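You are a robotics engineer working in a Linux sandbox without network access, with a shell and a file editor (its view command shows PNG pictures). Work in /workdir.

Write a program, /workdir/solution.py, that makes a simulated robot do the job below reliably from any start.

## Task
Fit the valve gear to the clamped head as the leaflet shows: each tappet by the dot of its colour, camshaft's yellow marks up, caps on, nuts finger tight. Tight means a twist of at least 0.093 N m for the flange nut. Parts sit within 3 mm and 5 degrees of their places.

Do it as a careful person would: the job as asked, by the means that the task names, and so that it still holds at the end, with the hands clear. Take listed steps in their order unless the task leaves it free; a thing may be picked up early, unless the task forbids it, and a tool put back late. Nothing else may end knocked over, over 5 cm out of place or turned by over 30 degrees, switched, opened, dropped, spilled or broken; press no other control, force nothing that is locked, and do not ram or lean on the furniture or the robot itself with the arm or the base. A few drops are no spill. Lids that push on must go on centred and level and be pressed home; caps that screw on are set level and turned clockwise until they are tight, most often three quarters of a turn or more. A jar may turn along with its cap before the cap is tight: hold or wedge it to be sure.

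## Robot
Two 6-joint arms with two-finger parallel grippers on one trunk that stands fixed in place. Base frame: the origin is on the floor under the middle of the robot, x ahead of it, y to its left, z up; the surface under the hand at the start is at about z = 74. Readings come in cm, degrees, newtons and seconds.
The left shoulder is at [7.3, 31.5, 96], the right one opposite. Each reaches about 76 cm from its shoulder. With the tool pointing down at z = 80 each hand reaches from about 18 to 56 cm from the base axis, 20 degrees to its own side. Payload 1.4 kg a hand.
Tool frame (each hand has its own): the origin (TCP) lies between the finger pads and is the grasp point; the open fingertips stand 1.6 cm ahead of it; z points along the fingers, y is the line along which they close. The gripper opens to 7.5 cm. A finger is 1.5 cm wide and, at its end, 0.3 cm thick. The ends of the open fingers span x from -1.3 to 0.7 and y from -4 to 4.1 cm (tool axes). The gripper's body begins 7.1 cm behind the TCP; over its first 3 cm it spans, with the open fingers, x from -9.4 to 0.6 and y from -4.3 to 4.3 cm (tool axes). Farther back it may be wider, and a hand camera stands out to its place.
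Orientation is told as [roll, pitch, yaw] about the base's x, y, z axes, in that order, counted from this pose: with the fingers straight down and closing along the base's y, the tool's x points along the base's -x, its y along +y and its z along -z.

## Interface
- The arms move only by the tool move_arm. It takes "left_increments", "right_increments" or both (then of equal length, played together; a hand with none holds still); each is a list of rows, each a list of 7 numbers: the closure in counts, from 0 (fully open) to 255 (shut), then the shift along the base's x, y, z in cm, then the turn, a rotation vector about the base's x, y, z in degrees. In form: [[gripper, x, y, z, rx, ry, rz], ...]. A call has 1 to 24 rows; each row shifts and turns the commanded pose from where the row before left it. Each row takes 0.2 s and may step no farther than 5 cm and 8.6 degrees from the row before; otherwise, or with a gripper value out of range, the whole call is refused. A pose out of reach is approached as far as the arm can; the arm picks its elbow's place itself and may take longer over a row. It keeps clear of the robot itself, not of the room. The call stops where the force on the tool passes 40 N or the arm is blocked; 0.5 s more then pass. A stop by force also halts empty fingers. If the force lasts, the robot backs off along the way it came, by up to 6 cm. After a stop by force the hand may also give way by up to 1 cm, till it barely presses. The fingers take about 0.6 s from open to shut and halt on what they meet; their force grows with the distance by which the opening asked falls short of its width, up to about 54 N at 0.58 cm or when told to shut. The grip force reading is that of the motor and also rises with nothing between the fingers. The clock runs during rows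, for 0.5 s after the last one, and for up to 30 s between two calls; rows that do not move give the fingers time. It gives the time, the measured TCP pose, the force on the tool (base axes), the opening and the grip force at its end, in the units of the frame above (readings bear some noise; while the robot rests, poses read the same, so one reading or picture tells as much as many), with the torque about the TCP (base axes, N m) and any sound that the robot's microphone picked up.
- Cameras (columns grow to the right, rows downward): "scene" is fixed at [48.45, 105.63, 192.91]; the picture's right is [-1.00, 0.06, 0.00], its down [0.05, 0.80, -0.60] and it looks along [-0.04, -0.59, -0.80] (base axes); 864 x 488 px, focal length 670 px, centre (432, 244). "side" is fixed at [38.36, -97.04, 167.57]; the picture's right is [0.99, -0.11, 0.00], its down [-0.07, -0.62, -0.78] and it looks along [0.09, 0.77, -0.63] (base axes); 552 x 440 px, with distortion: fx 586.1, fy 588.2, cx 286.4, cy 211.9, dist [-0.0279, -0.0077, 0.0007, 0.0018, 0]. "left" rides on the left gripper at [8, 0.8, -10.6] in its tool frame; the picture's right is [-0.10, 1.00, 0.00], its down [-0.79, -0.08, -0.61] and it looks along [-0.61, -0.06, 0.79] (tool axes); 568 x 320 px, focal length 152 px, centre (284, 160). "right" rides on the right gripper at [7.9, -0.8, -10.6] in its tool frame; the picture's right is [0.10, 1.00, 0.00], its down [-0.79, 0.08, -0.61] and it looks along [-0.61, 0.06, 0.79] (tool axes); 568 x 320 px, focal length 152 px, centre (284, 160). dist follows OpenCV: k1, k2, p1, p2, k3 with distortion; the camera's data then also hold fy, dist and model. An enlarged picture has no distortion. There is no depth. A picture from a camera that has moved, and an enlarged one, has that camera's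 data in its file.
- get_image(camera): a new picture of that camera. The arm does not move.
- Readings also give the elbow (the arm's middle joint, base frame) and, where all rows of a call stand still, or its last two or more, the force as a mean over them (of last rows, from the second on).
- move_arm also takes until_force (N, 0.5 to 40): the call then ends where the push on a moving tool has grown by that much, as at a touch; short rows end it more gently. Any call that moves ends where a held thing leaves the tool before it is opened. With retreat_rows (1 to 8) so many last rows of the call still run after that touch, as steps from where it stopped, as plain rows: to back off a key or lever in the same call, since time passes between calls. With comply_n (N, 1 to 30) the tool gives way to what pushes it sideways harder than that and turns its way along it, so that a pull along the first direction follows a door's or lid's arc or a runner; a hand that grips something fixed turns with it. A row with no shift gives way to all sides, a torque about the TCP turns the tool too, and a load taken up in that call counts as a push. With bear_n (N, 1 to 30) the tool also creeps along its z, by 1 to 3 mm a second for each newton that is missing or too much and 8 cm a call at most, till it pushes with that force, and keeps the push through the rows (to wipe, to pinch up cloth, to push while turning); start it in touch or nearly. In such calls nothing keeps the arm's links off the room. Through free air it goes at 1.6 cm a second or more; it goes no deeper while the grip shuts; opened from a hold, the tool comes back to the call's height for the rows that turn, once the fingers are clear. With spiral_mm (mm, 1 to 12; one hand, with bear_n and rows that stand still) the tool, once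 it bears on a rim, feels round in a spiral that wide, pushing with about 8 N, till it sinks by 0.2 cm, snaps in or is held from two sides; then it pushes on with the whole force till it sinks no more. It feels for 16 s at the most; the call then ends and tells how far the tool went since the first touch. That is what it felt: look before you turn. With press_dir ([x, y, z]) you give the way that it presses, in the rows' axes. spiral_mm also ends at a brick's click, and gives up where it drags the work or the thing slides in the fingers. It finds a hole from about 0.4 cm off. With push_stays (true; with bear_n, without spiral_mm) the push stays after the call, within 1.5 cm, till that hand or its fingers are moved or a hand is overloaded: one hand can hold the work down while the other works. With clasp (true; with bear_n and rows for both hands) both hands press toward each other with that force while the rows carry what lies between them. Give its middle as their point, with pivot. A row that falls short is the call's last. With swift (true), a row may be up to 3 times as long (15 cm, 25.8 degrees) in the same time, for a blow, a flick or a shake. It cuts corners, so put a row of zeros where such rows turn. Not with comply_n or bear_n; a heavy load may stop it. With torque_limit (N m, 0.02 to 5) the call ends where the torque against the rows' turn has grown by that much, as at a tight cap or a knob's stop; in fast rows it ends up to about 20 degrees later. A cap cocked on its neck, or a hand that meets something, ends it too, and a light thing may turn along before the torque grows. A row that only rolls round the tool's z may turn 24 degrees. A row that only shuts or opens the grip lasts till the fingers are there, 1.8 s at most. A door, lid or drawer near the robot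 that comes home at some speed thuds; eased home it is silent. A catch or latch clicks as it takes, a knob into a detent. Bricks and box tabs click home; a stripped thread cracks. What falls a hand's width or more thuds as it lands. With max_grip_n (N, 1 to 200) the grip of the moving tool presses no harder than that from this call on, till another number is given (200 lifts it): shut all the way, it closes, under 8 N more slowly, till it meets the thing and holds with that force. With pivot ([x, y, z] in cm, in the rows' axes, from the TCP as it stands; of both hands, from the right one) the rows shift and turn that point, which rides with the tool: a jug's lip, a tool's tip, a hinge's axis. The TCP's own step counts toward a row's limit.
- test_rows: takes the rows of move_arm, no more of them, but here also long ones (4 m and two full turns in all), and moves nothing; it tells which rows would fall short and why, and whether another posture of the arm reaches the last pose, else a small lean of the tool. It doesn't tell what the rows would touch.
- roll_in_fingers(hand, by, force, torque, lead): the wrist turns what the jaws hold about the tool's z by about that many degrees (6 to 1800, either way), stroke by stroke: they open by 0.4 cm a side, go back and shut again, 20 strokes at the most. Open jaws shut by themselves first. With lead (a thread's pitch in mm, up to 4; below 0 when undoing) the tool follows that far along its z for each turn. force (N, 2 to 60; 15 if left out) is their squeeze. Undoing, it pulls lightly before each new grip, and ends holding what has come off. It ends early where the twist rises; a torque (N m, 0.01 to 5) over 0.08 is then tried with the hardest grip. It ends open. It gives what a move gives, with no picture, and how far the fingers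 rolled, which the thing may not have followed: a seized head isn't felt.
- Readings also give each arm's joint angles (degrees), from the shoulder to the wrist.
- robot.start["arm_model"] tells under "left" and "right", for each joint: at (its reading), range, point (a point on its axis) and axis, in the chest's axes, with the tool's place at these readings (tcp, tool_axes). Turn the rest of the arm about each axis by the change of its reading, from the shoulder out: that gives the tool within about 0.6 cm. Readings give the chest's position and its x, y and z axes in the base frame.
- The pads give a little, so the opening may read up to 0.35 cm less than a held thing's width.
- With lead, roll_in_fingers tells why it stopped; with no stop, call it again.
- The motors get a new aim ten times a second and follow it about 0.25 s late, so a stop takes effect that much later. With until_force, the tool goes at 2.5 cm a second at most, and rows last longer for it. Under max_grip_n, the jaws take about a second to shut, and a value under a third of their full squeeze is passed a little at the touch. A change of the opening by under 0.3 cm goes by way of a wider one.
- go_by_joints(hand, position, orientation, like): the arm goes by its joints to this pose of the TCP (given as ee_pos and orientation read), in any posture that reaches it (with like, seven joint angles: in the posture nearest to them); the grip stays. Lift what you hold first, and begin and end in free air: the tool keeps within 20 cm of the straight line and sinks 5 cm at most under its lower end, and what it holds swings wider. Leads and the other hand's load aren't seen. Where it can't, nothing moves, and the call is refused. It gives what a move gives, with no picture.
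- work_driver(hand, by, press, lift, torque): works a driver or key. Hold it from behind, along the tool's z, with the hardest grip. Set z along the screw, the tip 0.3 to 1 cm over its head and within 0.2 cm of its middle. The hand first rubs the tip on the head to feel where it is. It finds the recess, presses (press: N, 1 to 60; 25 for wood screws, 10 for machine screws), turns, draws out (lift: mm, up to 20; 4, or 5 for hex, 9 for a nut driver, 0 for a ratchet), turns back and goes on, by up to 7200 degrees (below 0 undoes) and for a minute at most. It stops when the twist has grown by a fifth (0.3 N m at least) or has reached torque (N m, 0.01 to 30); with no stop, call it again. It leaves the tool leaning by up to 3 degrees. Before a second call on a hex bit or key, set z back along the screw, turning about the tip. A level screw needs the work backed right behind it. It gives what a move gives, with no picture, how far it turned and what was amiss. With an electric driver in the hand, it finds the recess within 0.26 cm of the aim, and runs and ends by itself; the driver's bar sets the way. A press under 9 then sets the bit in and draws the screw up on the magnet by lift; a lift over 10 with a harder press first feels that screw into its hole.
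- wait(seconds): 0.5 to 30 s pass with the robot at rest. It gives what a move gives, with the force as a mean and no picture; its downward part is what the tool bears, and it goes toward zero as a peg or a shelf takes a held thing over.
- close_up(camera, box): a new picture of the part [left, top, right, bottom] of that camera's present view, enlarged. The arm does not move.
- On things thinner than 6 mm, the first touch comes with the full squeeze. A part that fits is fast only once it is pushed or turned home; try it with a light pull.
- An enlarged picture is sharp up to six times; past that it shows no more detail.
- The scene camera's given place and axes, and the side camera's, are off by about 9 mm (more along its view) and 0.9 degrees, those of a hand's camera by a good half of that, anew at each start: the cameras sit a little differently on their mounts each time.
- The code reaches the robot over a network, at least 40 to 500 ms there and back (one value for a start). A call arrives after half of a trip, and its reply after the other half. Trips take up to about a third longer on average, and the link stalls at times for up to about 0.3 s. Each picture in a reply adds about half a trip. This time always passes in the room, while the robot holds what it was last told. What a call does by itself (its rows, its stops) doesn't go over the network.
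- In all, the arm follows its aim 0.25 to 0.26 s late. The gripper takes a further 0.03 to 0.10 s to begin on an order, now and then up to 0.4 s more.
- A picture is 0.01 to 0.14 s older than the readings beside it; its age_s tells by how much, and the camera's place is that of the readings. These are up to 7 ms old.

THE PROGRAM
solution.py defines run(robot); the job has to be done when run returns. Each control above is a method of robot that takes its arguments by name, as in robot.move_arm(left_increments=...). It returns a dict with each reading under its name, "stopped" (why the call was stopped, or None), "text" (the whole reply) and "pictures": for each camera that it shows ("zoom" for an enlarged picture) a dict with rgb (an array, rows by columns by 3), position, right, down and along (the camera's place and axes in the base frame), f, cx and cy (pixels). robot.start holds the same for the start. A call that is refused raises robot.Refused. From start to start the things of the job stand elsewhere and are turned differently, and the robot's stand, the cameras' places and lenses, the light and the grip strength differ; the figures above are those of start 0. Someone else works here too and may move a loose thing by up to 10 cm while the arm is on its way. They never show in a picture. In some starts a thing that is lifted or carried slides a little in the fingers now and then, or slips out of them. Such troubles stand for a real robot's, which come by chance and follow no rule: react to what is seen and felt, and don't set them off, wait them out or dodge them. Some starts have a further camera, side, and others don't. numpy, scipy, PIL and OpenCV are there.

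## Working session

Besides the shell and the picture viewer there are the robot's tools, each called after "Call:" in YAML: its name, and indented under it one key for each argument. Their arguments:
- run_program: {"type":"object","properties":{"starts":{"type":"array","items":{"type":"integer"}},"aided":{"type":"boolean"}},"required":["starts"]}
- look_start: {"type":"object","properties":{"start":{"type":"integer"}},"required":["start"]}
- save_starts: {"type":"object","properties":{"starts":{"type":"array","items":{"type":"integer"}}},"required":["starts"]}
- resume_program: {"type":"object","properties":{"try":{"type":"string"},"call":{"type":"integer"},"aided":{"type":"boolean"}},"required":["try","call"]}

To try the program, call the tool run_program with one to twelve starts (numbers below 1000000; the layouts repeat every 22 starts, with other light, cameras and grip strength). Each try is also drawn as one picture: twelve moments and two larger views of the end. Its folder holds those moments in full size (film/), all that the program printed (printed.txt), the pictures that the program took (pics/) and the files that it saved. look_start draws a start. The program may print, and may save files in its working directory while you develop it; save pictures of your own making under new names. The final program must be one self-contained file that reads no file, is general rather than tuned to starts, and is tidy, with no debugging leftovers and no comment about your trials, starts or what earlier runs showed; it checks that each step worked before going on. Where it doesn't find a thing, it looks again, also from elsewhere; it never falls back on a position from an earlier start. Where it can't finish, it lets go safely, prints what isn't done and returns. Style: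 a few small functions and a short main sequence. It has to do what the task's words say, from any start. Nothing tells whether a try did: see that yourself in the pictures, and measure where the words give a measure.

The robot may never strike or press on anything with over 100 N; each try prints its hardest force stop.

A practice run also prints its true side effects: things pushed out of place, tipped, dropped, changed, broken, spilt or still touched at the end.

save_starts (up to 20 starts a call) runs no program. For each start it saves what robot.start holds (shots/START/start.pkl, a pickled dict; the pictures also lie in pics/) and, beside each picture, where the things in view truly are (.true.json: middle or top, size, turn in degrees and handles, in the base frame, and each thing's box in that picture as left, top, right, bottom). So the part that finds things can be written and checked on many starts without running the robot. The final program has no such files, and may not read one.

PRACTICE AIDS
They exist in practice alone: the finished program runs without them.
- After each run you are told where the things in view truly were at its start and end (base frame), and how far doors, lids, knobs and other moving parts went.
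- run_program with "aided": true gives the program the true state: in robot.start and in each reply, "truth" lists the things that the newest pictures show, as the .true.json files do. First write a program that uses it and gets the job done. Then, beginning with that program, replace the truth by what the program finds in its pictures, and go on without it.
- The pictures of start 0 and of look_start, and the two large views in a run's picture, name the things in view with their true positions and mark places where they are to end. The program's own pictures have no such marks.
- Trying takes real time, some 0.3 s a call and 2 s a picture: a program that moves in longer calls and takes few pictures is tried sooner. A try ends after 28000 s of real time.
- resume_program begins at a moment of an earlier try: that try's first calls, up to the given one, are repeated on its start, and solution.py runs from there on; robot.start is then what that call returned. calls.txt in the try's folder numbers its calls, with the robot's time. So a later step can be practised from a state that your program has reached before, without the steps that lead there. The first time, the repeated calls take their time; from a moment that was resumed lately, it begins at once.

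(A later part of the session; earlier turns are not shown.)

```bash
cd /workdir; cat src/h_job.py
```

```text
# ---------------------------------------------------------------- taking and leaving parts

def measure(bench, arm, part, reach):
    """Corrects a loose part's frame by a look from where the hand is. Tells whether the part was in sight.

    A look that reaches far also checks how the part lies.
    """
    kind = part.kind
    view = arm.look(kind.shape.box(part.frame, reach + 0.8), bench.things(part))
    if view.shows(carry(part.frame, kind.shape.points)).mean() < 0.3:
        return False
    if kind is SHAFT:
        steps = combinations(*[spread(reach, 0.28)] * 2, [0], [0], spread(30 * reach, 10), spread(2 * reach, 1))
        frame, match = fit_shape([(view, CAMSHAFT)], part.frame, [0.5, 0.5, 0.3, 1, 5, 2], steps=steps, cell=0.2)
    else:
        evidence, frame, match = fit_loose(view, kind, part.frame, reach, 24 * reach)
        if reach >= 1 and match > 0.2:
            ground = carry(frame, kind.shape.points)[:, 2].min()
            rivals = fit_lies(view, kind, view.project(carry(frame, 0.6 * kind.height * Z)), ground)
            _, frame, match = max([(FAVOUR * evidence, frame, match)] + [fit for fit in rivals if fit[2] > match - 0.05],
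                                  key=lambda fit: fit[0])
        frame = kind.nearest(kind.settled(frame), part.frame)
    if match < GOOD_MATCH - 0.07 * part.lie:
        bench.forget(part)
        bench.phantoms.append(part.frame)
        raise Mishap("it wasn't where it had been seen")
    part.frame = frame
    return True


def measure_from_afar(bench, arm, part):
    """Tries to measure a part that is hidden from the hand that comes for it."""
    for swing in (0, -40, 40):
        if bench.go_and_see(arm, part.frame[:3, 3], swing, 24):
            arm.sight_deck(bench.things())
            if measure(bench, arm, part, 1.0):
                return


def gripping(arm, firm):
    """Whether the team's fingers stand as wide as they should on the part."""
    return all(-0.35 < mate.opening - mate.width < 0.04 if firm else 0.6 * mate.width < mate.opening < mate.width + 1
               for mate in arm.team)


def check_grip(arm, firm):
    if not gripping(arm, firm):
        raise Mishap("it slipped")


def refit(bench, arm):
    """Checks the grip, and looks at how the part sits in the fingers."""
    check_grip(arm, True)
    shape = arm.part.kind.shape
    sights = [(mate.look(shape.box(arm.tool @ arm.held, 1.3), bench.things(arm.part)), shape) for mate in arm.team]
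    guess, pivot = arm.tool @ arm.held, arm.tool @ pose(BITE)
    slides = combinations(spread(0.75, 0.15), [0], spread(0.9, 0.15), [0], spread(18, 1.5 if shape is CAMSHAFT else 6), [0])
    (frame, match), (slid, slid_match) = (
        fit_shape(sights, guess, slack, pivot, steps, 0.1)
        for slack, steps in (([0.1, 0.03, 0.1, 2, 2, 1], None), ([0.4, 0.03, 0.4, 2, 8, 1], slides)))
    if max(match, slid_match) < GOOD_MATCH - 0.1:
        raise Mishap("it had shifted in the fingers")
    for mate in arm.team:
        mate.held = inv(mate.tool) @ (slid if slid_match > match + 0.05 else frame)


def reach_for(bench, arm, part, grip, staying):
    """Brings the open fingers round the part, with the tool at this frame on it."""
    if hidden((backed(part.frame @ grip, HOVER) @ arm.mount)[:3, 3], [part.frame[:3, 3] + Z], bench.things(part))[0]:
        measure_from_afar(bench, arm, part)
    arm.set_opening(arm.width + PLAY)
    bench.travel(arm, backed(part.frame @ grip, HOVER), staying)
    arm.sight_deck(bench.things())
    measure(bench, arm, part, 1.0)
    if strain(arm, part.frame @ grip, arm.width + PLAY - 0.2, 0, bench.things(part), part.frame[:3, 3]) > 1.5 * BARRED:
        raise Mishap("it stood differently from how it had seemed")
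    arm.move(backed(part.frame @ grip, 1.9))
    measure(bench, arm, part, 0.28)
    arm.glide(part.frame @ grip, 0.12, backed)


def pick(bench, part, grips, firm):
    """Grips the part with one hand or both and lifts it. Returns the arm that leads."""
    team = []
    for arm, grip in grips.items():
        arm.width = LOBE_WIDTH if len(grips) > 1 else part.kind.width
        reach_for(bench, arm, part, grip, team)
        team.append(arm)
    for arm, grip in grips.items():
        arm.team, arm.part, arm.held = sorted(team, key=lambda mate: mate is not arm), part, inv(arm.tool) @ part.frame
        arm.held[1, 3] = inv(grip)[1, 3]
    arm.set_opening(0)
    if not gripping(arm, firm):
        if arm.opening > 0.5 * arm.width:
            open_and_leave(arm, PLAY)
        raise Mishap("the fingers didn't close on it properly")
    for mate in team:
        mate.load = part.kind.weight / len(team)
    arm.move((raised if firm else backed)(arm.tool, HOVER), pace=0.8)
    check_grip(arm, firm)
    return arm


def open_and_leave(arm, ease):
    """Opens the fingers by so much round the part and draws back."""
    arm.set_opening(max(arm.width, arm.opening) + ease)
    for mate in arm.team:
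        mate.team, mate.part, mate.load = [mate], None, 0
        mate.move(backed(mate.tool, 1.5), backed(mate.tool, HOVER), pace=0.8)


def let_go(arm, ease):
    """Takes the load off the hand and leaves the part, which then counts as standing where it is."""
    arm.move(arm.tool, push=-arm.load * Z)
    arm.part.frame = arm.tool @ arm.held
    open_and_leave(arm, ease)


def put_down(bench, arm, frame):
    part, tool = arm.part, frame @ inv(arm.held)
    bench.travel(arm, raised(tool, HOVER))
    part.frame = arm.tool @ arm.held
    arm.sight_deck(bench.things())
    check_grip(arm, False)
    arm.glide(raised(tool, 1.5 if arm.load else 0.5), 0.25)
    arm.move(raised(tool, -0.1), pace=0.3, push=0 * Z)
    arm.move(tool, push=-(arm.load + 2) * Z)
    let_go(arm, PLAY)
    frame = pose(np.r_[part.frame[:2, 3], frame[2, 3]], frame)
    part.frame = frame if part.kind is SHAFT else part.kind.settled(frame)


# ---------------------------------------------------------------- fitting parts

PITCH, NUT_ON_STUD = 0.125, 0.7


def take_bearings(bench, arm, seat):
    """Corrects the arm's model by a look at the deck or, where that is hidden, at the seat's landmark."""
    if arm.part:
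        arm.part.frame = arm.tool @ arm.held
    if all([mate.sight_deck(bench.things()) for mate in arm.team]) or not seat.landmark:
        return
    shape, frame = seat.landmark
    view = arm.look(shape.box(frame, 1), [thing for thing in bench.things()[1:] if shape is PEDESTAL or thing[0] is not CAP])
    steps = combinations(*[spread(0.4, 0.1)] * 2, [0], [0], [0], [0])
    seen, match = fit_shape([(view, shape)], frame, [0.2, 0.2, 0.1, 0.2, 0.2, 0.3], steps=steps, cell=0.1)
    if match > GOOD_MATCH:
        view.frame = frame @ inv(seen) @ view.frame
        arm.learn(view)


def height_over(arm, frame):
    return (arm.tool @ arm.held - frame)[2, 3]


def set_in(bench, arm, seat, frame, low):
    """Lines the held part up over the frame and lowers it to the height low, trying again where it catches."""
    kind, deep_enough = seat.kind, low + (0.25 if seat.kind is NUTS else 0.5)
    aside = 0.35 * Y * np.sign(min(frame[1, 3] - np.array(PEDESTALS), key=abs)) * (kind.shape is TAPPET)

    def tool_at(height, offset=0 * Z):
        return pose(height * Z + offset) @ frame @ inv(arm.held)

    bench.travel(arm, tool_at(kind.mouth + 3, aside))
    take_bearings(bench, arm, seat)
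    refit(bench, arm)
    arm.glide(tool_at(kind.mouth + 0.9, aside), 0.3)
    for attempt in range(4):
        take_bearings(bench, arm, seat)
        refit(bench, arm)
        arm.glide(tool_at(kind.mouth + 0.2), 0.07)
        arm.move(tool_at(max(kind.mouth - 0.7, low)), pace=0.15, push=0 * Z)
        arm.move(tool_at(low), pace=0.3, push=0 * Z)
        if kind is NUTS or kind is not SHAFT and height_over(arm, frame) > deep_enough:
            arm.move(tool_at(low), push=-3 * Z)
        if attempt and kind is not SHAFT and height_over(arm, frame) > deep_enough:
            arm.feel_round()
        if height_over(arm, frame) < deep_enough:
            return
        arm.move(raised(arm.tool, 0.5), pace=0.5, push=0 * Z)
        arm.move(tool_at(kind.mouth + 0.9), pace=0.5)
    raise Mishap("it wouldn't go in")


def look_at_fit(bench, arm, seat, part):
    """Corrects the frame of a part on its seat by a look. Returns its height over the seat."""
    take_bearings(bench, arm, seat)
    kind, swivel = seat.kind, 30 * (seat.kind is NUTS)
    guess = pose(seat.frame[:3, 3], turn(turn_of(part.frame)[2] * Z))
    view = arm.look(kind.shape.box(raised(guess, 0.7), 1.3), bench.things(part))
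    steps = combinations(*[spread(0.12, 0.12)] * 2, np.arange(-0.1, kind.mouth + 0.1, 0.07), [0], [0], spread(swivel, 6))
    frame, match = fit_shape([(view, kind.shape)], guess, [0.08, 0.08, 0.5, 2, 2, swivel], steps=steps, cell=0.08)
    if match < (0.65 if kind is NUTS else 0.4):
        return np.inf
    part.frame = frame
    return (frame - seat.frame)[2, 3]


def press_home(bench, arm, seat, part):
    """Presses on the middle of a part with the shut fingers. Returns the height over its seat that they felt."""
    pokes = holds_at(seat.kind.height)
    pokes[:, 0, 3] -= [np.average(tip[:, 0], weights=np.exp(-tip[:, 2] / 0.1)) for tip in carry(pokes, FINGERTIP)]
    tools = ((seat.frame @ yaws(np.arange(0, 360, 10)))[:, None] @ pokes).reshape(-1, 4, 4)
    costs = strain(arm, tools, 0, HOVER, bench.things(part), carry(seat.frame, HOVER * Z)) + gap(arm.tool, tools)[1] / 45
    tool = tools[costs.argmin()]
    arm.set_opening(0)
    bench.travel(arm, raised(tool, HOVER))
    take_bearings(bench, arm, seat)
    arm.glide(raised(tool, (part.frame - seat.frame)[2, 3] + 0.4), 0.2)
    arm.move(tool, pace=0.3, push=0 * Z)
    arm.move(tool, push=-6 * Z, rest=4)
    height = (arm.tool - tool)[2, 3]
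    arm.move(arm.tool, push=0 * Z)
    arm.move(raised(tool, HOVER))
    return height


def screw_on(bench, arm, seat, frame, arc):
    """Turns the nut that sits on its stud in strokes of this arc, till it is so tight that it forces the fingers apart."""
    part, height = arm.part, NUT_ON_STUD
    grip = inv(arm.held)

    def tools_at(angles):
        return raised(frame, height) @ yaws(-np.array(angles, float)) @ grip

    for stroke in range(9 * 360 // arc):
        narrowest, push = arm.opening, -3 * Z * (height > 0.45)
        for angles in np.split(np.arange(10, arc + 1, 10), arc // 20 if height < 0.12 + PITCH * arc / 360 else 1):
            height = max(height - PITCH * 10 * len(angles) / 360, 0)
            arm.move(*tools_at(angles), push=push)
            narrowest = min(narrowest, arm.opening)
            if arm.opening > narrowest + 0.045 and height < 0.3:
                return let_go(arm, PLAY)
        if push.any():
            arm.move(arm.tool, push=0 * Z)
        part.frame, arm.part = raised(frame, height), None
        arm.set_opening(NUTS.span)
        arm.move(*tools_at(range(arc - 10, -1, -10)))
        if (stroke + 1) * arc % 360 == 0:
            seen = look_at_fit(bench, arm, seat, part)
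            height = np.clip(seen, 0, 1) if seen < np.inf else height
        arm.move(*tools_at([0]))
        arm.set_opening(0)
        arm.part = part
        check_grip(arm, False)
    raise Mishap("it wouldn't tighten")


def fit_nut(bench, arm, seat, arc, frame):
    """Screws the held nut onto its stud, and checks that it didn't bind on the way down."""
    part = arm.part
    set_in(bench, arm, seat, frame, NUT_ON_STUD - 0.1)
    screw_on(bench, arm, seat, frame, arc)
    if 0.4 < look_at_fit(bench, arm, seat, part) < np.inf:
        raise Mishap("it bound before it was down")


def fit_other(bench, arm, seat, frame):
    """Sets the held part in as deep as the fingers have room, presses it home, and checks by feel and by sight."""
    kind, part = seat.kind, arm.part
    lows = np.linspace(0, kind.let_go, 8)
    rooms = room_around(carry(raised(frame, lows) @ inv(arm.held), hand_points(arm.width + kind.ease)), bench.things(part))
    set_in(bench, arm, seat, frame, lows[np.minimum(rooms, 0.2).argmax()])
    let_go(arm, kind.ease)
    felt = press_home(bench, arm, seat, part)
    seen = look_at_fit(bench, arm, seat, part)
    if felt < -0.5:
        bench.forget(part)
        raise Mishap("it wasn't on its seat")
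    if min(felt, seen) > 0.25:
        raise Mishap("it didn't sit down")


def fit(bench, arm, seat, arc, frame):
    part = arm.part
    if seat.kind is NUTS:
        fit_nut(bench, arm, seat, arc, frame)
    else:
        fit_other(bench, arm, seat, frame)
    part.frame, part.fitted = pose(seat.frame[:3, 3], turn(turn_of(part.frame)[2] * Z)), True


# ---------------------------------------------------------------- the job

def set_down_here(arm):
    """Lowers a hand till what it holds bears on something, and lets go."""
    height = np.inf
    while 2.5 < arm.tool[2, 3] < height - 0.4:
        height = arm.tool[2, 3]
        arm.move(raised(arm.tool, -1), push=0 * Z)
    let_go(arm, PLAY)


def recover(bench, seat):
    """Frees the hands after a mishap: what they still hold is put down, what they have lost is forgotten."""
    for arm in bench.arms:
        if arm.part and any(mate.opening < 0.5 * mate.width for mate in arm.team):
            arm.part.frame = arm.tool @ arm.held
            bench.forget(arm.part)
            for mate in arm.team:
                mate.team = [mate]
                if mate.opening > 0.5 * mate.width:
                    set_down_here(mate)
                mate.part, mate.load = None, 0
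    for arm in bench.arms:
        if arm.tool[2, 3] < 18:
            arm.move((raised if arm.part else backed)(arm.tool, HOVER))
        if arm.part:
            put_down(bench, arm, pose(REST_MIDDLE + ON_REST * Z) if arm.team[1:] else Errand(bench, seat, 2).best_stopover(arm))


def next_step(bench, seat, errand):
    """Rights a fallen part, or takes one to a stopover or to the seat. Tells whether it sits there."""
    part, grips, firm, turned_over = errand.first_grip()
    arm = pick(bench, part, grips, firm)
    way = (0, seat.frame) if arm.team[1:] else firm and errand.way_to_seat(arm)
    if way:
        fit(bench, arm, seat, *way)
    else:
        put_down(bench, arm, errand.best_stopover(arm) if turned_over is None else turned_over)
    return part.fitted


def fill(bench, seat):
    """Brings a part to the seat, step by step and through mishaps. Tells whether it sits there."""
    mishaps, shaken = 0, False
    for _ in range(20):
        try:
            if shaken:
                recover(bench, seat)
            shaken = False
            bench.survey(seat.kind)
            if next_step(bench, seat, Errand(bench, seat, min(mishaps, 4))):
                return True
        except (Mishap, bench.robot.Refused) as mishap:
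            print(f"{seat.name}: {mishap}")
            mishaps, shaken = mishaps + 1, True
    with suppress(Mishap):
        recover(bench, seat)
    return False


def seats_in_order(dots):
    """The seats in the leaflet's order: black tappets, silver tappets, camshaft, caps, nuts."""
    bearings = [pose((0, y, BEARING)) for y in PEDESTALS]
    return ([Seat(kind, (0, y, TAPPET_SEAT)) for kind in (BLACK, SILVER) for y, dot in zip(BORES, dots) if dot is kind]
            + [Seat(SHAFT, (0, 0, BEARING))]
            + [Seat(CAPS, bearing[:3, 3], (PEDESTAL, bearing)) for bearing in bearings]
            + [Seat(NUTS, carry(bearing, (x, 0, CAPS.height)), (CAPPED, bearing)) for bearing in bearings for x in (STUD_X, -STUD_X)])


def run(robot):
    bench = Bench(robot)
    try:
        seats = seats_in_order(bench.set_up())
    except Mishap as mishap:
        print(f"Nothing is done: {mishap}.")
        return
    while seats and fill(bench, seats[0]):
        seats.pop(0)
    for arm in bench.arms:
        with suppress(Mishap):
            if arm.part:
                set_down_here(arm)
            bench.park(arm)
    print("Not done: " + "; ".join(seat.name for seat in seats) if seats else "The valve gear is fitted.")
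```

```bash
cd /workdir; cat src/g_bench.py
```

```text
# ---------------------------------------------------------------- the bench and what is on it

PARKED = {side: pose((25, y, 100), turn(-12 * Y)) @ DOWN for side, y in (("left", 52), ("right", -52))}
TILES = combinations((-14, 14), (-24, 24, -48, 48, 0), [0])
TILE, FRONT = block((-15, 15), (-14, 14), (0, 2)), block((-28, -12), (-33, 33), (0, 6))


class Part:
    def __init__(self, kind, frame):
        self.kind, self.frame, self.fitted = kind, frame, False

    @property
    def lie(self):
        return self.kind.stance(self.frame)[0]


class Bench:
    """The arms, the fixed cameras, and all that is known of the things round them."""

    def __init__(self, robot):
        self.robot, self.arms = robot, [Arm(robot, side) for side in SHOULDERS]
        self.head, self.leaflet, self.lenses = np.zeros(3), pose(10 * X), {}
        self.parts, self.phantoms, self.last_seen, self.changed = [], [], np.array([-14.0, 0, 0]), True

    def things(self, *but):
        """The shapes and frames of all that stands round the hands, but for these parts."""
        return ([(HEAD, np.eye(4)), (REST, pose(REST_MIDDLE)), (LEAFLET_STAND, self.leaflet), (TRUNK, pose(-self.head))]
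                + [(part.kind.shape, part.frame) for part in self.parts if part not in but])

    def loose(self, kind):
        return [part for part in self.parts if part.kind is kind and not part.fitted]

    def forget(self, part):
        self.parts.remove(part)
        self.last_seen, self.changed = part.frame[:3, 3], True

    # ---- moving about

    def travel(self, arm, goal, staying=()):
        """Takes the hand and what it holds to this frame, with the other arm out of the way unless it is to stay."""
        for other in self.arms:
            if other not in (*arm.team, *staying):
                self.park(other)
        self.take(arm, goal)

    def take(self, arm, goal):
        points = hand_points(round(arm.opening, 1))
        if arm.part:
            points = np.vstack([points, carry(arm.held, arm.part.kind.shape.points[::7])])
        route = level_route(arm, goal) if arm.team[1:] else route_to(arm, goal, points, self.things(arm.part))
        if route is None:
            raise Mishap("there was no free way")
        arm.parked = False
        if not arm.follow(route, 2 if arm.part else 4, rest=3):
            raise Mishap("the arm was stopped on its way")

    def park(self, arm):
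        if not arm.parked:
            self.take(arm, pose(-self.head) @ PARKED[arm.side])
            arm.parked = True

    def go_and_see(self, arm, target, swing, height):
        """Takes the hand to where its camera sees the target. Tells whether it could."""
        for tool in vantages(arm, target, swing, height):
            if room_around(carry(tool, hand_points(FULL_OPENING)), self.things()) > 2:
                with suppress(Mishap):
                    self.travel(arm, tool)
                    return arm.set_opening(FULL_OPENING)
        return False

    # ---- setting up

    def locate_head(self):
        """Parks the arms and makes the head the world's origin."""
        for arm in self.arms:
            arm.move(raised(arm.tool, BENCH_IN_BASE + 27 - arm.tool[2, 3]), PARKED[arm.side], pace=4)
        head = find_head([View(picture) for picture in self.robot.start["pictures"].values()])
        if head is None:
            head = find_head([View(self.robot.get_image(camera=name)["pictures"][name]) for name in self.robot.start["pictures"]])
        if head is None:
            raise Mishap("the head wasn't found")
        self.head = head
        for arm in self.arms:
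            arm.stand, arm.parked = pose(-head) @ arm.stand, True

    def fixed_view(self, name, points, screens=((HEAD, np.eye(4)),)):
        view = close_up(self.robot, name, self.lenses[name], points)
        view.frame, view.screens = self.lenses[name].frame, list(screens)
        return view

    def place_cameras(self):
        """Places the fixed cameras by the deck, and returns their views of it."""
        views = []
        for name in self.robot.start["pictures"].keys() - SHOULDERS.keys():
            self.lenses[name] = lens = View(self.robot.start["pictures"][name])
            lens.frame = pose(-self.head) @ lens.frame
            view = self.fixed_view(name, block((-10, 10), (-24, 24), [DECK]))
            if place_view(view, 4):
                lens.frame = view.frame
                views.append(view)
            else:
                del self.lenses[name]
        return views

    def calibrate(self, arm):
        """Teaches an arm where its fingers and the head truly are, and returns its views of the deck."""
        if not any(arm.find_fingers() > 0.6 for _ in range(2)):
            raise Mishap(f"the {arm.side} camera didn't show its fingers")
        views, side = [], np.sign(SHOULDERS[arm.side][1])
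        for y, swing, height in ((8, 0, 25), (12, -35, 22), (12, 35, 22), (16, -70, 20), (0, 0, 21), (14, 0, 19), (4, 20, 24)):
            if len(views) < 5 and self.go_and_see(arm, np.array([0, side * y, DECK]), side * swing, height):
                view = arm.sight_deck([(HEAD, np.eye(4))], max(6 / 2.5 ** len(views), 0.6))
                views += [view] if view else []
        if len(views) < 2:
            raise Mishap(f"the {arm.side} camera didn't find the deck")
        return views

    def set_up(self):
        """Gets to know the head, the arms and the leaflet. Returns the kind of tappet that each dot asks for."""
        self.locate_head()
        behind = block((8, 45), (-33, 33), (0, 27))
        decks = self.place_cameras()
        leaflets = [self.fixed_view(name, behind) for name in self.lenses]
        for arm in self.arms:
            decks += self.calibrate(arm)
            leaflets.append(arm.look(behind, [(HEAD, np.eye(4))]))
        self.leaflet = find_leaflet(leaflets)
        shades = np.ma.median(np.ma.masked_invalid([dot_shades(view) for view in decks]), axis=0)
        if shades.mask.any() or (shades < 0.65).sum() != BLACK.count:
            raise Mishap("the dots couldn't be read")
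        return [BLACK if shade < 0.65 else SILVER for shade in shades]

    # ---- looking for the parts

    def lookouts(self, areas):
        """Each area with a function that takes pictures of it: first the fixed cameras, then the hands from more and more sides."""
        for name, lens in sorted(self.lenses.items()):
            for area in areas:
                if lens.holds(lens.project(area.mean(0)), -20):
                    for arm in self.arms:
                        self.park(arm)
                    yield partial(self.fixed_view, name), area
        for swing, nearness in product((0, -50, 50), (0, 1)):
            for area in areas:
                arm = sorted(self.arms, key=lambda arm: norm(arm.stand[:3, 3] - area.mean(0)))[nearness]
                if self.go_and_see(arm, area.mean(0), swing, 27):
                    yield arm.look, area

    def look_for_camshaft(self):
        for look, area in self.lookouts([FRONT]):
            frame = find_camshaft(look(area, [thing for thing in self.things() if thing[0] is not REST]))
            if frame is not None:
                self.parts.append(Part(SHAFT, frame))
                return

    def look_for_small_parts(self):
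        """Looks over the bench, nearest to where a part was last seen first, till none is missing."""
        for look, area in self.lookouts([tile + TILE for tile in TILES[np.argsort(norm(TILES - self.last_seen, axis=1))]]):
            for kind, frame in spot_parts(look, area, self.things()):
                if all(np.hypot(*gap(frame, phantom)) > 3 for phantom in self.phantoms):
                    self.parts.append(Part(kind, frame))
            if not set(self.missing()) - {SHAFT}:
                return

    def missing(self):
        return [kind for kind in KINDS if sum(part.kind is kind for part in self.parts) < kind.count]

    def survey(self, kind):
        """Looks for the missing parts, if one has just gone missing or none of this kind is at hand."""
        if not self.loose(kind) and not self.changed:
            self.phantoms = []
        if self.changed or not self.loose(kind):
            if SHAFT in self.missing():
                self.look_for_camshaft()
            if set(self.missing()) - {SHAFT}:
                self.look_for_small_parts()
        self.changed = False
        if not self.loose(kind):
            raise Mishap("none was found")


# ---------------------------------------------------------------- choosing hands, holds and stopovers

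HOVER = 3.8
EASY, HOP = 6.0, 4.0
STROKES = {60: 2.5, 120: 0.6, 180: 0.0}  # what it costs to screw a nut on in strokes of so many degrees


class Seat:
    """The place where a part is to end. Its landmark is a shape with its frame that can be seen right there."""

    def __init__(self, kind, position, landmark=None):
        self.kind, self.frame, self.landmark = kind, pose(position), landmark
        self.name = f"{kind.name} at x = {position[0]:g}, y = {position[1]:g}"


def stopovers(kind):
    """The frames at which a part can be put down on its way."""
    if kind is SHAFT:
        places = [(*REST_MIDDLE[:2], ON_REST, end, roll) for end in (0, 180) for roll in range(0, 360, 15)]
        places += [(x, side * y, 2, end, roll) for x, y in ((-23, 25), (-11, 32)) for side in (-1, 1)
                   for end in (0, 180) for roll in range(0, 360, 90)]
        return np.array([pose(place[:3], turn(place[3] * Z) @ turn(place[4] * Y)) for place in places])
    places = np.vstack([block((-20, -11, -2), (-37, -29, 29, 37), [0]), block([-23], (-18, -6, 6, 18), [0]),
                        block((-17, -12), (-18, 18), [0]), block(REST_MIDDLE[:1], (-4, 4), [REST_PLATE])])
    on_deck = pose(block([-4.1 if kind.shape is TAPPET else -4.6], (-13, -6, 6, 13), [DECK]), turn(90 * Z))
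    return np.vstack([(pose(places)[:, None] @ yaws((0, 45, 90, 135) if kind is CAPS else [0])).reshape(-1, 4, 4), on_deck])


@lru_cache
def tumbles(kind, lie):
    """How a fallen part can be turned about a quarter nearer to upright: its frames then, holds, and the costs by both."""
    lying = kind.lies[lie]
    along, facing, tilt, aside, depth = combinations((-2.6, 2.6) if kind is CAPS else [0], (0, 180), spread(55, 5),
                                                     (-0.5, -0.1, 0.3), (0.3, 0.6, 0.9)).T
    middles = carry(lying, np.outer(along, X) + 0.55 * kind.height * Z) * (1, 0, 1)
    holds = inv(lying) @ pose(middles) @ yaws(facing) @ pinches(tilt, aside, depth)
    angles = np.array([angle for angle in np.r_[-90:-60:5, 90:60:-5] if kind.stance(turned(angle * Y) @ lying)[0] == (lie > 1)])
    ends = stood(turned(np.outer(angles, Y)) @ lying, kind.shape)
    wobbles = (90 - np.abs(angles)) * carry(ends, kind.shape.points)[..., 2].max(1) ** 2 / 140
    costs = wobbles[:, None] ** 2 + 0.5 / depth + 4 * (aside + 0.1) ** 2
    for tools in (lying @ holds, ends[:, None] @ holds):
        room = room_around(carry(tools, hand_points(kind.span)), [])
        costs = costs + (angle_between(tools[..., :3, 2], -Z) / 50) ** 4 + 0.3 / np.maximum(room, 1e-3)
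    handy = costs.min(0) < costs.min() + EASY
    return ends, holds[handy], costs[:, handy]


class Errand:
    """Finds the easiest way to bring a part to the seat. Whim blurs the costs, so that other ways get their turn."""

    def __init__(self, bench, seat, whim):
        self.bench, self.seat, self.kind, self.whim = bench, seat, seat.kind, whim
        loose = bench.loose(seat.kind)
        upright = [part for part in loose if not part.lie]
        self.parts = [part for part in upright if gap(part.frame, seat.frame)[0] < 3.5] or upright or loose[:1]
        self.around = bench.things(*self.parts[:len(self.parts) == 1])

    def blurred(self, costs):
        return costs + self.whim * np.random.random(np.shape(costs))

    def at_place(self, arm, frame, holds, obstacles):
        """The costs of taking or leaving a part that stands free at this frame, with each of these holds."""
        costs = strain(arm, frame @ holds, self.kind.span, HOVER, obstacles, frame[..., :3, 3] + 0.5 * Z, backed)
        return costs + self.kind.weight * (angle_between((frame @ holds)[..., :3, 2], -Z) / 100) ** 2

    def at_seat(self, arm, holds):
        """The costs, by way and hold, of fitting a part, and for each way the length of a stroke and the part's frame."""
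        kind, seat = self.kind, self.seat
        frames = seat.frame @ (yaws(np.arange(0, 360, 10)) if kind is NUTS else kind.turns)
        costs = strain(arm, raised(frames, kind.let_go)[:, None] @ holds, kind.width + kind.ease, kind.mouth + 3 - kind.let_go,
                       self.bench.things(*self.parts), carry(seat.frame, (kind.mouth + 0.5) * Z))
        if kind.shape is TAPPET:  # a hand that leans far sees little of the deck
            costs += (angle_between(holds[:, :3, 2], -Z) / 35) ** 4
        if kind is not NUTS:
            return costs, list(product([0], frames))
        swept = [np.max([np.roll(costs, k, 0) for k in range(arc // 10 + 1)], 0) + extra for arc, extra in STROKES.items()]
        return np.vstack(swept), list(product(STROKES, frames))

    def with_both_hands(self, frame):
        """The cost of taking the camshaft by two lobes from this frame straight to its seat, and the arms' holds."""
        if self.kind is not SHAFT or angle_between(frame[:3, 1], Y) > 20:
            return np.inf, {}
        frames, grips, worst = np.array([frame, self.seat.frame]), {}, 0
        for arm in self.bench.arms:
            holds = LOBE_HOLDS[arm.side]
            costs = sum(strain(arm, end @ holds, LOBE_WIDTH + PLAY, BEARING + SHAFT.mouth + 3 - end[2, 3], self.around, end[:3, 3] + 3 * Z)
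                        for end in frames)
            grips[arm], worst = holds[self.blurred(costs).argmin()], max(worst, costs.min())
        return worst + 1, grips

    @cached_property
    def direct(self):
        """The costs, by arm and hold, of going straight to the seat."""
        costs = [self.at_seat(arm, self.kind.holds[:self.kind.firm])[0].min(0) for arm in self.bench.arms]
        return np.pad(costs, ((0, 0), (0, len(self.kind.holds) - self.kind.firm)), constant_values=np.inf)

    @cached_property
    def spots(self):
        """The stopovers that are free."""
        points = self.kind.shape.points[::5]
        return np.array([spot for spot in stopovers(self.kind) if room_around(carry(spot, points) + Z / 2, self.around[2:]) > 0.4])

    @cached_property
    def onward(self):
        """The cost of going on from each free stopover, and the least cost of going on by arm and hold."""
        holds = self.kind.turns[::len(self.kind.turns) // 10 + 1, None] @ self.kind.holds
        stops = np.array([[self.at_place(arm, spot, holds, self.around).min(0) for arm in self.bench.arms] for spot in self.spots])
        with_hold, two_handed = self.direct, [self.with_both_hands(spot)[0] for spot in self.spots]
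        for _ in range(3):
            from_spot = np.minimum((stops + with_hold).min((1, 2)), two_handed) + HOP
            with_hold = np.minimum(with_hold, (stops + from_spot[:, None, None]).min(0))
        return from_spot, with_hold

    @lru_cache(maxsize=4)
    def places(self, lie):
        """The frames at which a part can be left with this lie, and the cost of going on from each."""
        if not lie:
            return self.spots, self.onward[0]
        places = np.unique([spot[:3, 3] for spot in self.spots if spot[2, 3] == 0 and abs(spot[1, 3]) > 20], axis=0)
        frames = np.vstack(pose(places)[:, None] @ yaws(np.arange(0, 360, 30))) @ self.kind.lies[lie]
        _, holds, costs = tumbles(self.kind, lie)
        holds = holds[np.argsort(costs.min(0))[:24:3]]
        return frames, np.min([self.at_place(arm, frames[:, None], holds, self.around).min(1) for arm in self.bench.arms], 0) + HOP

    def best_place(self, arm, lie, hold, highest=np.inf):
        """The cost and frame of the best stopover for a part that is to have this lie, with the tool at this frame on it."""
        frames, from_there = self.places(lie)
        frames, from_there = frames[:, None] @ self.kind.ways(lie), np.minimum(from_there, 99) + BARRED * (frames[:, 2, 3] > highest)
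        costs = self.blurred(self.at_place(arm, frames, hold, self.around) + from_there[:, None])
        return costs.min(), np.vstack(frames)[costs.argmin()]

    def askew_grip(self, arm, part):
        """Searches the leaning, twisted and shallow holds on a small part. Returns the least cost and its hold."""
        lying, period = self.kind.lies[part.lie], min(360 / len(self.kind.ways(part.lie)), 180)
        length, width, height = np.ptp(carry(lying, self.kind.shape.points), axis=0)
        rolls = part.lie == 1 and self.kind is not CAPS

        def holds(yaw, lean, overlap, along, tilt, aside):
            rim = pose(np.outer(np.sign(lean) * width / 2 * (not rolls), Y))
            return (inv(lying) @ pose(height / (1 + rolls) * Z) @ yaws(yaw) @ rim @ turned(np.outer(lean, X)) @ inv(rim)
                    @ pose(np.outer(along, X) - np.outer(overlap, Z)) @ pinches(tilt, aside, 0))

        def costs(tries):
            """Of the barred holds, those within easier reach count as nearer to a good one."""
            yaw, lean, overlap, along = tries[:4]
            twist = (yaw + period / 2) % period - period / 2
            strains = np.minimum(self.at_place(arm, part.frame, holds(*tries), self.bench.things()), 4 * BARRED)
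            wrists = carry(inv(arm.stand) @ part.frame @ holds(*tries), [(-CRANK, 0, -HAND - WRIST)])[:, 0]
            strains *= 1 + (strains >= BARRED) * norm(wrists, axis=1) / 30
            return strains + (lean / 20) ** 2 + (twist / 20) ** 2 + 1 / overlap ** 2 + (length < 4) * (10 * along / width) ** 2

        slide = 3.3 if length > 4 else width / 4
        bounds = [(-180, 180), (-40, 40), (0.3, 0.55 * height), (-slide, slide), (-25, 65), (-0.45, 0.4)]
        best = differential_evolution(costs, bounds, maxiter=60, popsize=35, tol=0, atol=0.1, vectorized=True, updating="deferred", polish=False)
        return best.fun, holds(*best.x[:, None])[0]

    def askew_grips(self, extra):
        """The choices of taking each part with each arm in an askew hold."""
        grips = [(part, arm, *self.askew_grip(arm, part)) for part, arm in product(self.parts, self.bench.arms)]
        return [(self.blurred(cost) + extra, part, {arm: hold}, False, None) for part, arm, cost, hold in grips]

    def upright_grips(self):
        """The choices of taking a part that stands upright."""
        kind, arms, holds = self.kind, self.bench.arms, self.kind.turns[:, None] @ self.kind.holds
        costs = np.array([[self.at_place(arm, part.frame, holds, self.bench.things(part)) for arm in arms] for part in self.parts])
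        cost, grips = self.with_both_hands(self.parts[0].frame)
        choices = [(self.blurred(cost), self.parts[0], grips, True, None)]
        easy = min(cost, (costs + self.direct[:, None]).min()) < EASY
        costs = self.blurred(costs + (self.direct if easy else self.onward[1])[:, None])
        part, arm, way, hold = np.unravel_index(costs.argmin(), costs.shape)
        choices.append((costs.min(), self.parts[part], {arms[arm]: holds[way, hold]}, hold < kind.firm, None))
        return choices

    def tumbling_grips(self):
        """The choices of taking the fallen part and turning it a quarter nearer to upright."""
        kind, part, choices = self.kind, self.parts[0], []
        (ends, holds, extras), ways = tumbles(kind, part.lie), kind.ways(part.lie)
        for arm in self.bench.arms:
            picks = self.at_place(arm, part.frame, ways[:, None] @ holds, self.around)
            for end, hold in zip(*np.unravel_index(np.argsort(self.blurred(extras + picks.min(0)), axis=None)[:8], extras.shape)):
                way, tipped = ways[picks[:, hold].argmin()], inv(kind.settled(ends[end])) @ ends[end]
                cost, frame = self.best_place(arm, int(part.lie > 1), tipped @ holds[hold], DECK - 1)
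                cost += extras[end, hold] - extras.min() + picks[:, hold].min()
                choices.append((cost, part, {arm: way @ holds[hold]}, False, frame @ tipped @ inv(way)))
        return choices

    def first_grip(self):
        """The part to begin with, the tool's frame on it for each arm that takes it, whether that hold is firm,
        and for a part that is to be turned over the frame at which it is let go."""
        fallen = self.parts[0].lie > 0
        choices = self.tumbling_grips() if fallen else self.upright_grips()
        if self.kind is not SHAFT and min(choice[0] for choice in choices) > (2 + fallen) * EASY + HOP:
            choices += self.askew_grips(self.onward[0].min() + 3 * EASY * fallen)
        cost, *choice = min(choices, key=lambda choice: choice[0])
        if cost >= BARRED:
            raise Mishap("no hand could reach one")
        return choice

    def way_to_seat(self, arm):
        """The length of a stroke and the frame in which the held part is best fitted, or None if it can't be so."""
        costs, ways = self.at_seat(arm, inv(arm.held)[None])
        return ways[self.blurred(costs).argmin()] if costs.min() < BARRED else None

    def best_stopover(self, arm):
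        cost, frame = self.best_place(arm, arm.part.lie, inv(arm.held))
        if cost >= BARRED:
            raise Mishap("there was no place to put it down")
        return frame
```

```bash
cd /workdir; cat src/d_arm.py src/f_plan.py
```

```text
# ---------------------------------------------------------------- an arm with its hand and camera

FULL_OPENING = 7.5
BITE = np.array([-0.1, 0, 1.0])
ERROR_SLACK = np.array([[3, 3, 1, 1, 1, 1], [1, 1, 1, 4, 3, 3], [0.02, 0.02, 0.02, 0.06, 0.12, 0.02],
                        [0.1, 0.1, 0.1, 0.3, 0.3, 0.3]])  # of stand, joint zeros, sag per cm of lever, and hand
FRICTION_LAG = np.array([0.15, 0.28, 0.15, 0.17, 0.2, 0.2])
SIGHT_SLACK = np.array([0.06, 0.06, 0.06, 0.15, 0.15, 0.15])


class Mishap(Exception):
    """A step that didn't work."""


def close_up(robot, camera, lens, points, widest=1.0):
    """An enlarged picture round these points. The lens is a whole view of that camera, put in its present place."""
    pixels = np.clip(lens.project(points), 0, lens.size)
    size = lens.size * np.clip((np.ptp(pixels, axis=0) / lens.size).max(), 1 / 6, widest)
    corner = np.clip((pixels.min(0) + pixels.max(0) - size) / 2, 0, lens.size - size)
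    return View(robot.close_up(camera=camera, box=[*corner.tolist(), *(corner + size).tolist()])["pictures"]["zoom"])


def paced(corners, pace):
    """Joint angles, one a row, that lead through these at up to pace cm a row, more slowly near both ends."""
    fine = np.vstack([*np.linspace(corners[:-1], corners[1:], 8, endpoint=False, axis=1), corners[-1]])
    tools = links(fine)[-1]
    shifts, turns = gap(tools[:-1], tools[1:])
    from_end = np.minimum(shifts.cumsum(), shifts.sum() - shifts.cumsum())
    clock = np.r_[0, np.maximum(shifts / np.minimum(pace, 1 + 0.5 * from_end), turns / 7).cumsum()]
    ticks = np.linspace(0, clock[-1], int(clock[-1]) + 3)
    return np.stack([np.interp(ticks, clock, joint) for joint in fine.T], 1)


class Arm:
    """Moves one hand in the world frame. Each look at the deck teaches it how its readings differ from the truth.

    held is the frame of its part in the tool frame, and width how wide that is between the fingers. Another arm that
    holds the same part belongs to its team and moves along.
    """

    def __init__(self, robot, side):
        self.robot, self.side, self.stand = robot, side, pose(SHOULDERS[side])
        self.part, self.held, self.width, self.team, self.parked = None, None, 0.0, [self], False
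        self.errors, self.trim, self.sights = np.zeros((4, 6)), np.zeros(6), []
        self.note(robot.start)
        self.closure, self.load, self.aim, self.lead = 0, 0.0, self.joints, np.zeros(6)
        self.lens = View(robot.start["pictures"][side])
        self.mount = self.told_mount = inv(pose(SHOULDERS[side]) @ links(self.joints)[-1]) @ self.lens.frame

    def note(self, reply):
        rotation = Rotation.from_euler("xyz", reply[self.side + "_orientation"], degrees=True).as_matrix()
        self.joints = joints_for(pose(np.array(reply[self.side + "_ee_pos"]) - SHOULDERS[self.side], rotation) @ DOWN)
        self.opening, self.force = reply[self.side + "_opening"], np.array(reply[self.side + "_force"])

    # ---- where the tool truly is

    def modelled(self, joints, errors):
        stand, zeros, sag, hand = errors.reshape(4, 6)
        return self.stand @ frame_of(stand) @ links(joints + zeros + sag * torques(joints, HAND_MIDDLE, Z))[-1] @ frame_of(hand)

    def tools_at(self, joints):
        """The tool's true frames at these readings: the model, trimmed near the place of the latest look."""
        latest = self.sights[-1][0] if self.sights else self.joints
        nearness = np.exp(-(((joints - latest) / (15, 20, 30, 40, 40, 120)) ** 2).sum(-1, keepdims=True))
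        return self.modelled(joints, self.errors) @ frame_of(nearness * self.trim)

    def joints_at(self, tools):
        """The readings at which the tool truly has these frames."""
        to_shoulder = inv(self.stand @ frame_of(self.errors[0]))
        joints = ideal = joints_for(to_shoulder @ tools)
        for _ in range(2):
            joints = joints + ideal - joints_for(to_shoulder @ self.tools_at(joints))
        return joints

    @property
    def tool(self):
        return self.tools_at(self.joints)

    def learn(self, view):
        """Fits the model anew to all views that the deck has placed."""
        self.sights.append((self.joints, view.frame))
        joints, cameras = map(np.array, zip(*self.sights))
        from_seen = self.mount @ inv(cameras)

        def misses(errors):
            off = step_of(from_seen @ self.modelled(joints, errors)) / SIGHT_SLACK
            return np.r_[off.ravel(), errors / ERROR_SLACK.ravel()]

        self.errors = least_squares(misses, self.errors.ravel(), x_scale=ERROR_SLACK.ravel(), max_nfev=3).x.reshape(4, 6)
        self.trim = step_of(inv(self.modelled(self.joints, self.errors)) @ view.frame @ inv(self.mount))

    # ---- looking

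    def aim_lens(self):
        self.lens.frame = self.tool @ self.mount
        self.lens.screens = [(hand_shape(round(arm.opening, 1)), arm.tool) for arm in self.team]

    def look(self, points, screens=(), widest=1.0):
        """A close-up of these points."""
        self.aim_lens()
        view = close_up(self.robot, self.side, self.lens, points, widest)
        self.joints = joints_for(pose(-SHOULDERS[self.side]) @ view.frame @ inv(self.told_mount))
        self.aim_lens()
        view.frame, view.screens = self.lens.frame, self.lens.screens + list(screens)
        return view

    def sight_deck(self, screens=(), doubt=0.4):
        """Corrects the model by a look at the deck. Returns that view, or None if too little of the deck shows."""
        self.aim_lens()
        self.lens.screens += screens
        marks = np.vstack([DOTS, BOLT_HOLES])
        marks = marks[self.lens.shows(marks + 0.15 * Z) & (angle_between(self.lens.eye - marks, Z) < 68)]
        if len(marks) < 5:
            return None
        nearest = marks[np.argsort(norm(marks - self.tool[:3, 3], axis=1))[:20 if doubt > 1 else 12]]
        view = self.look(np.vstack([nearest + (1 + doubt) * way for way in (X, -X, Y, -Y)]), screens, 0.7)
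        if not place_view(view, doubt):
            return None
        self.learn(view)
        return view

    def find_fingers(self):
        """Corrects the camera's mount by the fingers' outlines. Tells how well they matched."""
        sights = []
        for opening in (FULL_OPENING, 4.6, 2.2):
            self.set_opening(opening)
            view = self.look(carry(self.tool, block((-1, 1), (-5.6, 5.6), (-1, 2.5))))
            view.frame, view.screens = self.mount, []
            sights.append((view, finger_outline(self.opening)))
        steps = combinations(*[spread(1.35, 0.15)] * 3, [0], [0], [0])
        tool, match = fit_shape(sights, np.eye(4), [0.7] * 3 + [0.3] * 3, steps=steps, cell=0.15)
        self.mount = inv(tool) @ self.mount
        return match

    # ---- moving

    def play(self, aims, **how):
        """Sends the team's motors through these joint angles, by arm and row. Tells whether they ran to the end."""
        tools = links(np.concatenate([[[arm.aim] for arm in self.team], aims], 1))[-1]
        steps = np.concatenate([np.diff(tools[..., :3, 3], axis=1), turn_of(tools[:, 1:] @ inv(tools[:, :-1]))], -1)
        pieces = int((norm(steps.reshape(-1, 2, 3), axis=-1) / (4.8, 8.3)).max()) + 1
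        steps = steps.repeat(pieces, 1) / pieces
        for first in range(0, steps.shape[1], 24):
            reply = self.robot.move_arm(**how, **{arm.side + "_increments": [[arm.closure, *step] for step in own.tolist()]
                                                  for arm, own in zip(self.team, steps[:, first:first + 24])})
            for arm, own in zip(self.team, aims):
                arm.note(reply)
                arm.aim = arm.joints + arm.bend(arm.joints, -arm.force) if reply["stopped"] or "bear_n" in how else own[-1]
            if reply["stopped"]:
                return False
        return True

    @staticmethod
    def bend(joints, force):
        """How far the aim must lie beyond the joints for the hand to push with this force."""
        return torques(joints, BITE, force) / STIFFNESS

    def aims_along(self, path, push):
        """The aims that take the joints along the path against their friction, with the load and this push."""
        leads = [self.lead]
        for step in np.diff(path, axis=0):
            leads.append(np.clip(leads[-1] + 3 * step, -FRICTION_LAG, FRICTION_LAG))
        self.lead, aims = leads[-1], path + leads + self.bend(path, self.load * Z + push)
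        return aims + np.maximum(1 - np.arange(len(aims)) / min(len(aims) - 1, 4), 0)[:, None] * (self.aim - aims[0])

    def follow(self, route, pace, push=None, rest=2):
        """Goes through a list of joint readings and rests for so many rows. Tells whether it got there.

        A move in touch with something has a push, if only a zero one. After a free one, what it missed is learnt.
        """
        paths = [paced(np.vstack([self.joints, route]), pace)]
        for mate in self.team[1:]:
            path = mate.joints_at(self.tools_at(paths[0]) @ self.held @ inv(mate.held))
            paths.append(path + np.linspace(mate.joints - path[0], 0, len(path)))
        aims = np.array([arm.aims_along(path, 0 * Z if push is None else push) for arm, path in zip(self.team, paths)])
        done = self.play(np.pad(aims[:, 1:], ((0, 0), (0, rest), (0, 0)), "edge"))
        if done and push is None:
            for arm, path in zip(self.team, paths):
                arm.aim = arm.aim + 0.7 * (arm.joints - path[-1])
        return done

    def move(self, *tools, pace=1.0, **how):
        return self.follow(self.joints_at(np.array(tools)), pace, **how)

    def glide(self, tool, within, lift=raised):
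        """Comes down to the frame in shrinking steps, each of which takes out what the last one missed."""
        up = (lift(tool, 1) - tool)[:3, 3]
        for attempt in range(4):
            if attempt:
                self.move(lift(tool, 0.5))
            for _ in range(7):
                height = (self.tool - tool)[:3, 3] @ up
                wanted = max(0.55 * height - 0.12, 0)
                if height < 0.08:
                    break
                if not self.move(lift(tool, wanted)) or (self.tool - tool)[:3, 3] @ up > wanted + 0.9:
                    raise Mishap("something was in the hand's way")
            if norm(np.cross((self.tool - tool)[:3, 3], up)) < within * (1 + attempt / 3) and height > -0.12:
                break

    def feel_round(self):
        """Bears down lightly and feels round in a spiral till what the hand holds sinks in."""
        self.play([[self.aim] * 4], bear_n=5, spiral_mm=5, press_dir=[0, 0, -1])

    def set_opening(self, opening):
        for arm in self.team:
            arm.closure = int(round(255 * np.clip(1 - opening / FULL_OPENING, 0, 1)))
        return self.play([[arm.aim] for arm in self.team])


# ---------------------------------------------------------------- room for the hand

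ROOM_ENOUGH, BARRED = 2.5, 1000
LAST_RESORT = 0.3  # how much room a hold may lack where there is no other
WRIST_MOTOR = combinations((-10, -7.5, -5), spread(4, 2), WRIST + np.array([-4, 4]))
ARCHES = [np.zeros(6)] + [size * np.array([0, -1, elbow, wrist, 0, 0])
                          for size in (8, 16, 28) for elbow, wrist in ((0, 0), (0.9, 0.1), (0.4, 0.6))]


@lru_cache
def hand_points(opening):
    """Points spread over the fingers, the palm, the wrist and the camera, in the tool frame."""
    points = [combinations(np.linspace(-9.6, 0.8, 6), np.linspace(-4.7, 4.7, 5), (-5.9, -10)),
              carry(pose((8, 0, -10.6), turn(-38 * Y)), combinations((-1.5, 0, 0.9), spread(2.6, 1.3), (0, -1.5, -3))),
              combinations((2.5, 5), (-1, 1), [-12]),
              lathed((4.5, -14), (4.5, -19), (4.5, -24), centre=(-CRANK, 0), sides=8)]
    for z in np.r_[TIP:-2.2:-0.45, -2.4:-4.7:-0.275]:
        back, thickness = (np.interp(-z, -FINGER_PROFILE[:, 0], FINGER_PROFILE[:, i]) for i in (1, 2))
        ys = opening / 2 + np.linspace(0, thickness, int(thickness / 0.65) + 2)
        rim = np.vstack([block([back], ys, [z]), block(np.linspace(back, FINGER_FRONT, 4)[1:], ys[[0, -1]], [z])])
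        points += [rim, rim * (1, -1, 1)]
    return np.vstack(points)


def with_wrist(tools, joints, points):
    """These points of the tool frames in the world, and those of the motor that stands out from the wrist."""
    frames = links(joints)
    return np.concatenate([carry(tools, points), carry(tools @ inv(frames[-1]) @ frames[3], WRIST_MOTOR)], -2)


def room_around(points, obstacles):
    """How far each set of points is from the nearest obstacle. Nothing is reached from below."""
    flat = points.reshape(-1, 3)
    room = np.minimum(4 * flat[:, 2], ROOM_ENOUGH)
    for shape, frame in obstacles:
        boxes = [carry(frame, corners) for corners, _ in shape.pieces]
        about = np.flatnonzero(within_reach_of(np.vstack(boxes), flat))
        for corners, (_, planes) in zip(boxes, shape.pieces):
            near, planes = about[within_reach_of(corners, flat[about])], planes @ inv(frame)
            planes = planes[planes[:, 2] > -0.1]
            beside = np.maximum(corners.min(0) - flat[near], flat[near] - corners.max(0))[:, :2].max(1)
            room[near] = np.minimum(room[near], np.maximum((flat[near] @ planes[:, :3].T + planes[:, 3]).max(1), beside))
    return room.reshape(points.shape[:-1]).min(-1)


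def within_reach_of(corners, points):
    low, high = corners.min(0) - ROOM_ENOUGH, corners.max(0) + ROOM_ENOUGH
    x, y, z = points.T
    return (x > low[0]) & (x < high[0]) & (y > low[1]) & (y < high[1]) & (z < high[2])


def joint_margin(joints):
    return np.minimum(joints - JOINT_RANGE[0], JOINT_RANGE[1] - joints).min(-1)


def hidden(eyes, points, obstacles):
    """Which points the head or the robot's trunk hides from these eyes."""
    return np.any([shape.hides(frame, eyes, points, 0) for shape, frame in obstacles if shape in (HEAD, TRUNK)], axis=0)


def strain(arm, tools, opening, rise, obstacles, watched, lift=raised):
    """How awkward each tool frame is for the arm to come down to from rise above it; BARRED or more where it can't.

    It counts against a frame if the watched point is hidden from the hand's camera.
    """
    flat = tools.reshape(-1, 4, 4)
    costs, lean = np.full(len(flat), np.inf), angle_between(flat[:, :3, 2], -Z)
    near = np.flatnonzero((lean < 75) & (joint_margin(joints_for(inv(arm.stand @ frame_of(arm.errors[0])) @ flat)) > -10))
    for some in np.array_split(near, len(near) // 200 + 1) if len(near) else ():
        way = np.stack([flat[some], lift(flat[some], rise / 2), lift(flat[some], rise)])
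        joints = arm.joints_at(way)
        margin, checked = joint_margin(joints).min(0), 1 if lift is raised else 3
        room = room_around(with_wrist(way[:checked], joints[:checked], hand_points(opening)), obstacles).min(0)
        eyes = (flat[some] @ arm.mount)[:, :3, 3]
        blind = hidden(eyes, np.broadcast_to(watched, tools.shape[:-2] + (3,)).reshape(-1, 3)[some], obstacles)
        cost = np.exp(-margin / 12) * 1.5 + 0.25 / np.maximum(room, 0.1) + (lean[some] / 45) ** 2 + (lean[some] / 50) ** 6 + 3 * blind
        lack = np.maximum(0.1 - room, 0) + np.maximum(-margin, 0) / 10
        costs[some] = np.where(lack > LAST_RESORT, BARRED * (1 + lack), cost + 12 * (lack > 0) + 30 * lack)
    return costs.reshape(tools.shape[:-2])


def vantages(arm, target, swing, height):
    """Tool frames, the most upright first, from which the hand's camera sees the target in front of the fingers."""
    x, y, _ = target - arm.stand[:3, 3]
    tools = turned((np.degrees(np.arctan2(y, x)) + swing) * Z) @ holds_at(0, (5, 10, 0, 15, 20, 25, 30, -10, 35, 40, -20))
    tools[:, :3, 3] = 0
    eyes, rays = (tools @ arm.mount)[:, :3, 3], tools[:, :3, :3] @ unit(Z - 0.25 * X)
    tools[:, :3, 3] = target - eyes - rays * (target[2] - height - eyes[:, 2:]) / rays[:, 2:]
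    return tools[joint_margin(arm.joints_at(tools)) > 4]


def level_route(arm, goal):
    """Joint readings that lead straight up, level across and straight down to the goal."""
    start, top = arm.tool, max(arm.tool[2, 3], goal[2, 3])
    corners = np.array([start, raised(start, top - start[2, 3]), raised(goal, top - goal[2, 3]), goal])
    legs = [a @ frame_of(np.linspace(0, step_of(inv(a) @ b), 7)[1:]) for a, b in zip(corners, corners[1:])]
    return arm.joints_at(np.vstack(legs))


def route_to(arm, goal, points, obstacles):
    """Joint readings that lead up, across and down to the goal and keep these points of the tool clear. Or None."""
    ends = np.array([arm.tool, goal])
    end_rooms = room_around(with_wrist(ends, arm.joints_at(ends), points), obstacles)

    def clear(joints, wanted):
        """Whether the way through these readings has the wanted room. Near its ends it needs less."""
        if joint_margin(joints[1:]).min() < min(joint_margin(joints[0]), 0) - 2:
            return False
        tools = arm.tools_at(joints)
        away = norm(tools[:, None, :3, 3] - ends[:, :3, 3], axis=-1)
        need = (end_rooms - 0.4 * np.abs(end_rooms) - 0.02 + 0.12 * np.maximum(away - 8, 0)).min(1)
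        return (room_around(with_wrist(tools, joints, points), obstacles) > np.minimum(need, wanted)).all()

    def legs_from(tool, wanted):
        inward = unit((arm.stand[:3, 3] - tool[:3, 3]) * (1, 1, 0))
        yield arm.joints_at(tool[None])
        for height in (3, 6, 10, 16):
            rises = np.linspace(0, height, height // 2 + 2)[:, None]
            for back, nod in ((0, 0), (0, 2), (0.4, 0), (0.4, 2), (1, 0), (-0.5, 1)):
                nods = turn(nod * np.maximum(rises - 2, 0) * np.cross(Z, inward))
                leg = arm.joints_at(pose(tool[:3, 3] + rises * (Z + back * inward), nods @ tool[:3, :3]))
                if clear(leg, wanted):
                    yield leg
                    break

    for wanted in (ROOM_ENOUGH - 0.3, 1.0):
        ways = product(legs_from(ends[0], wanted), legs_from(goal, wanted), ARCHES)
        for up, down, arch in sorted(ways, key=lambda way: len(way[0]) + len(way[1]) + norm(way[2]) / 3):
            shares = np.linspace(0, 1, 4 * int((np.abs(up[-1] - down[-1]) + 2 * np.abs(arch)).max() / 8 + 1) + 1)[:, None]
            across = up[-1] + shares * (down[-1] - up[-1]) + np.sin(np.pi * shares) * arch
            if clear(across[::4], wanted) and clear(across, wanted):
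                return np.vstack([up[1:], across[4::4], down[-2::-1] if len(down) > 1 else down[:0]])
    return None
```

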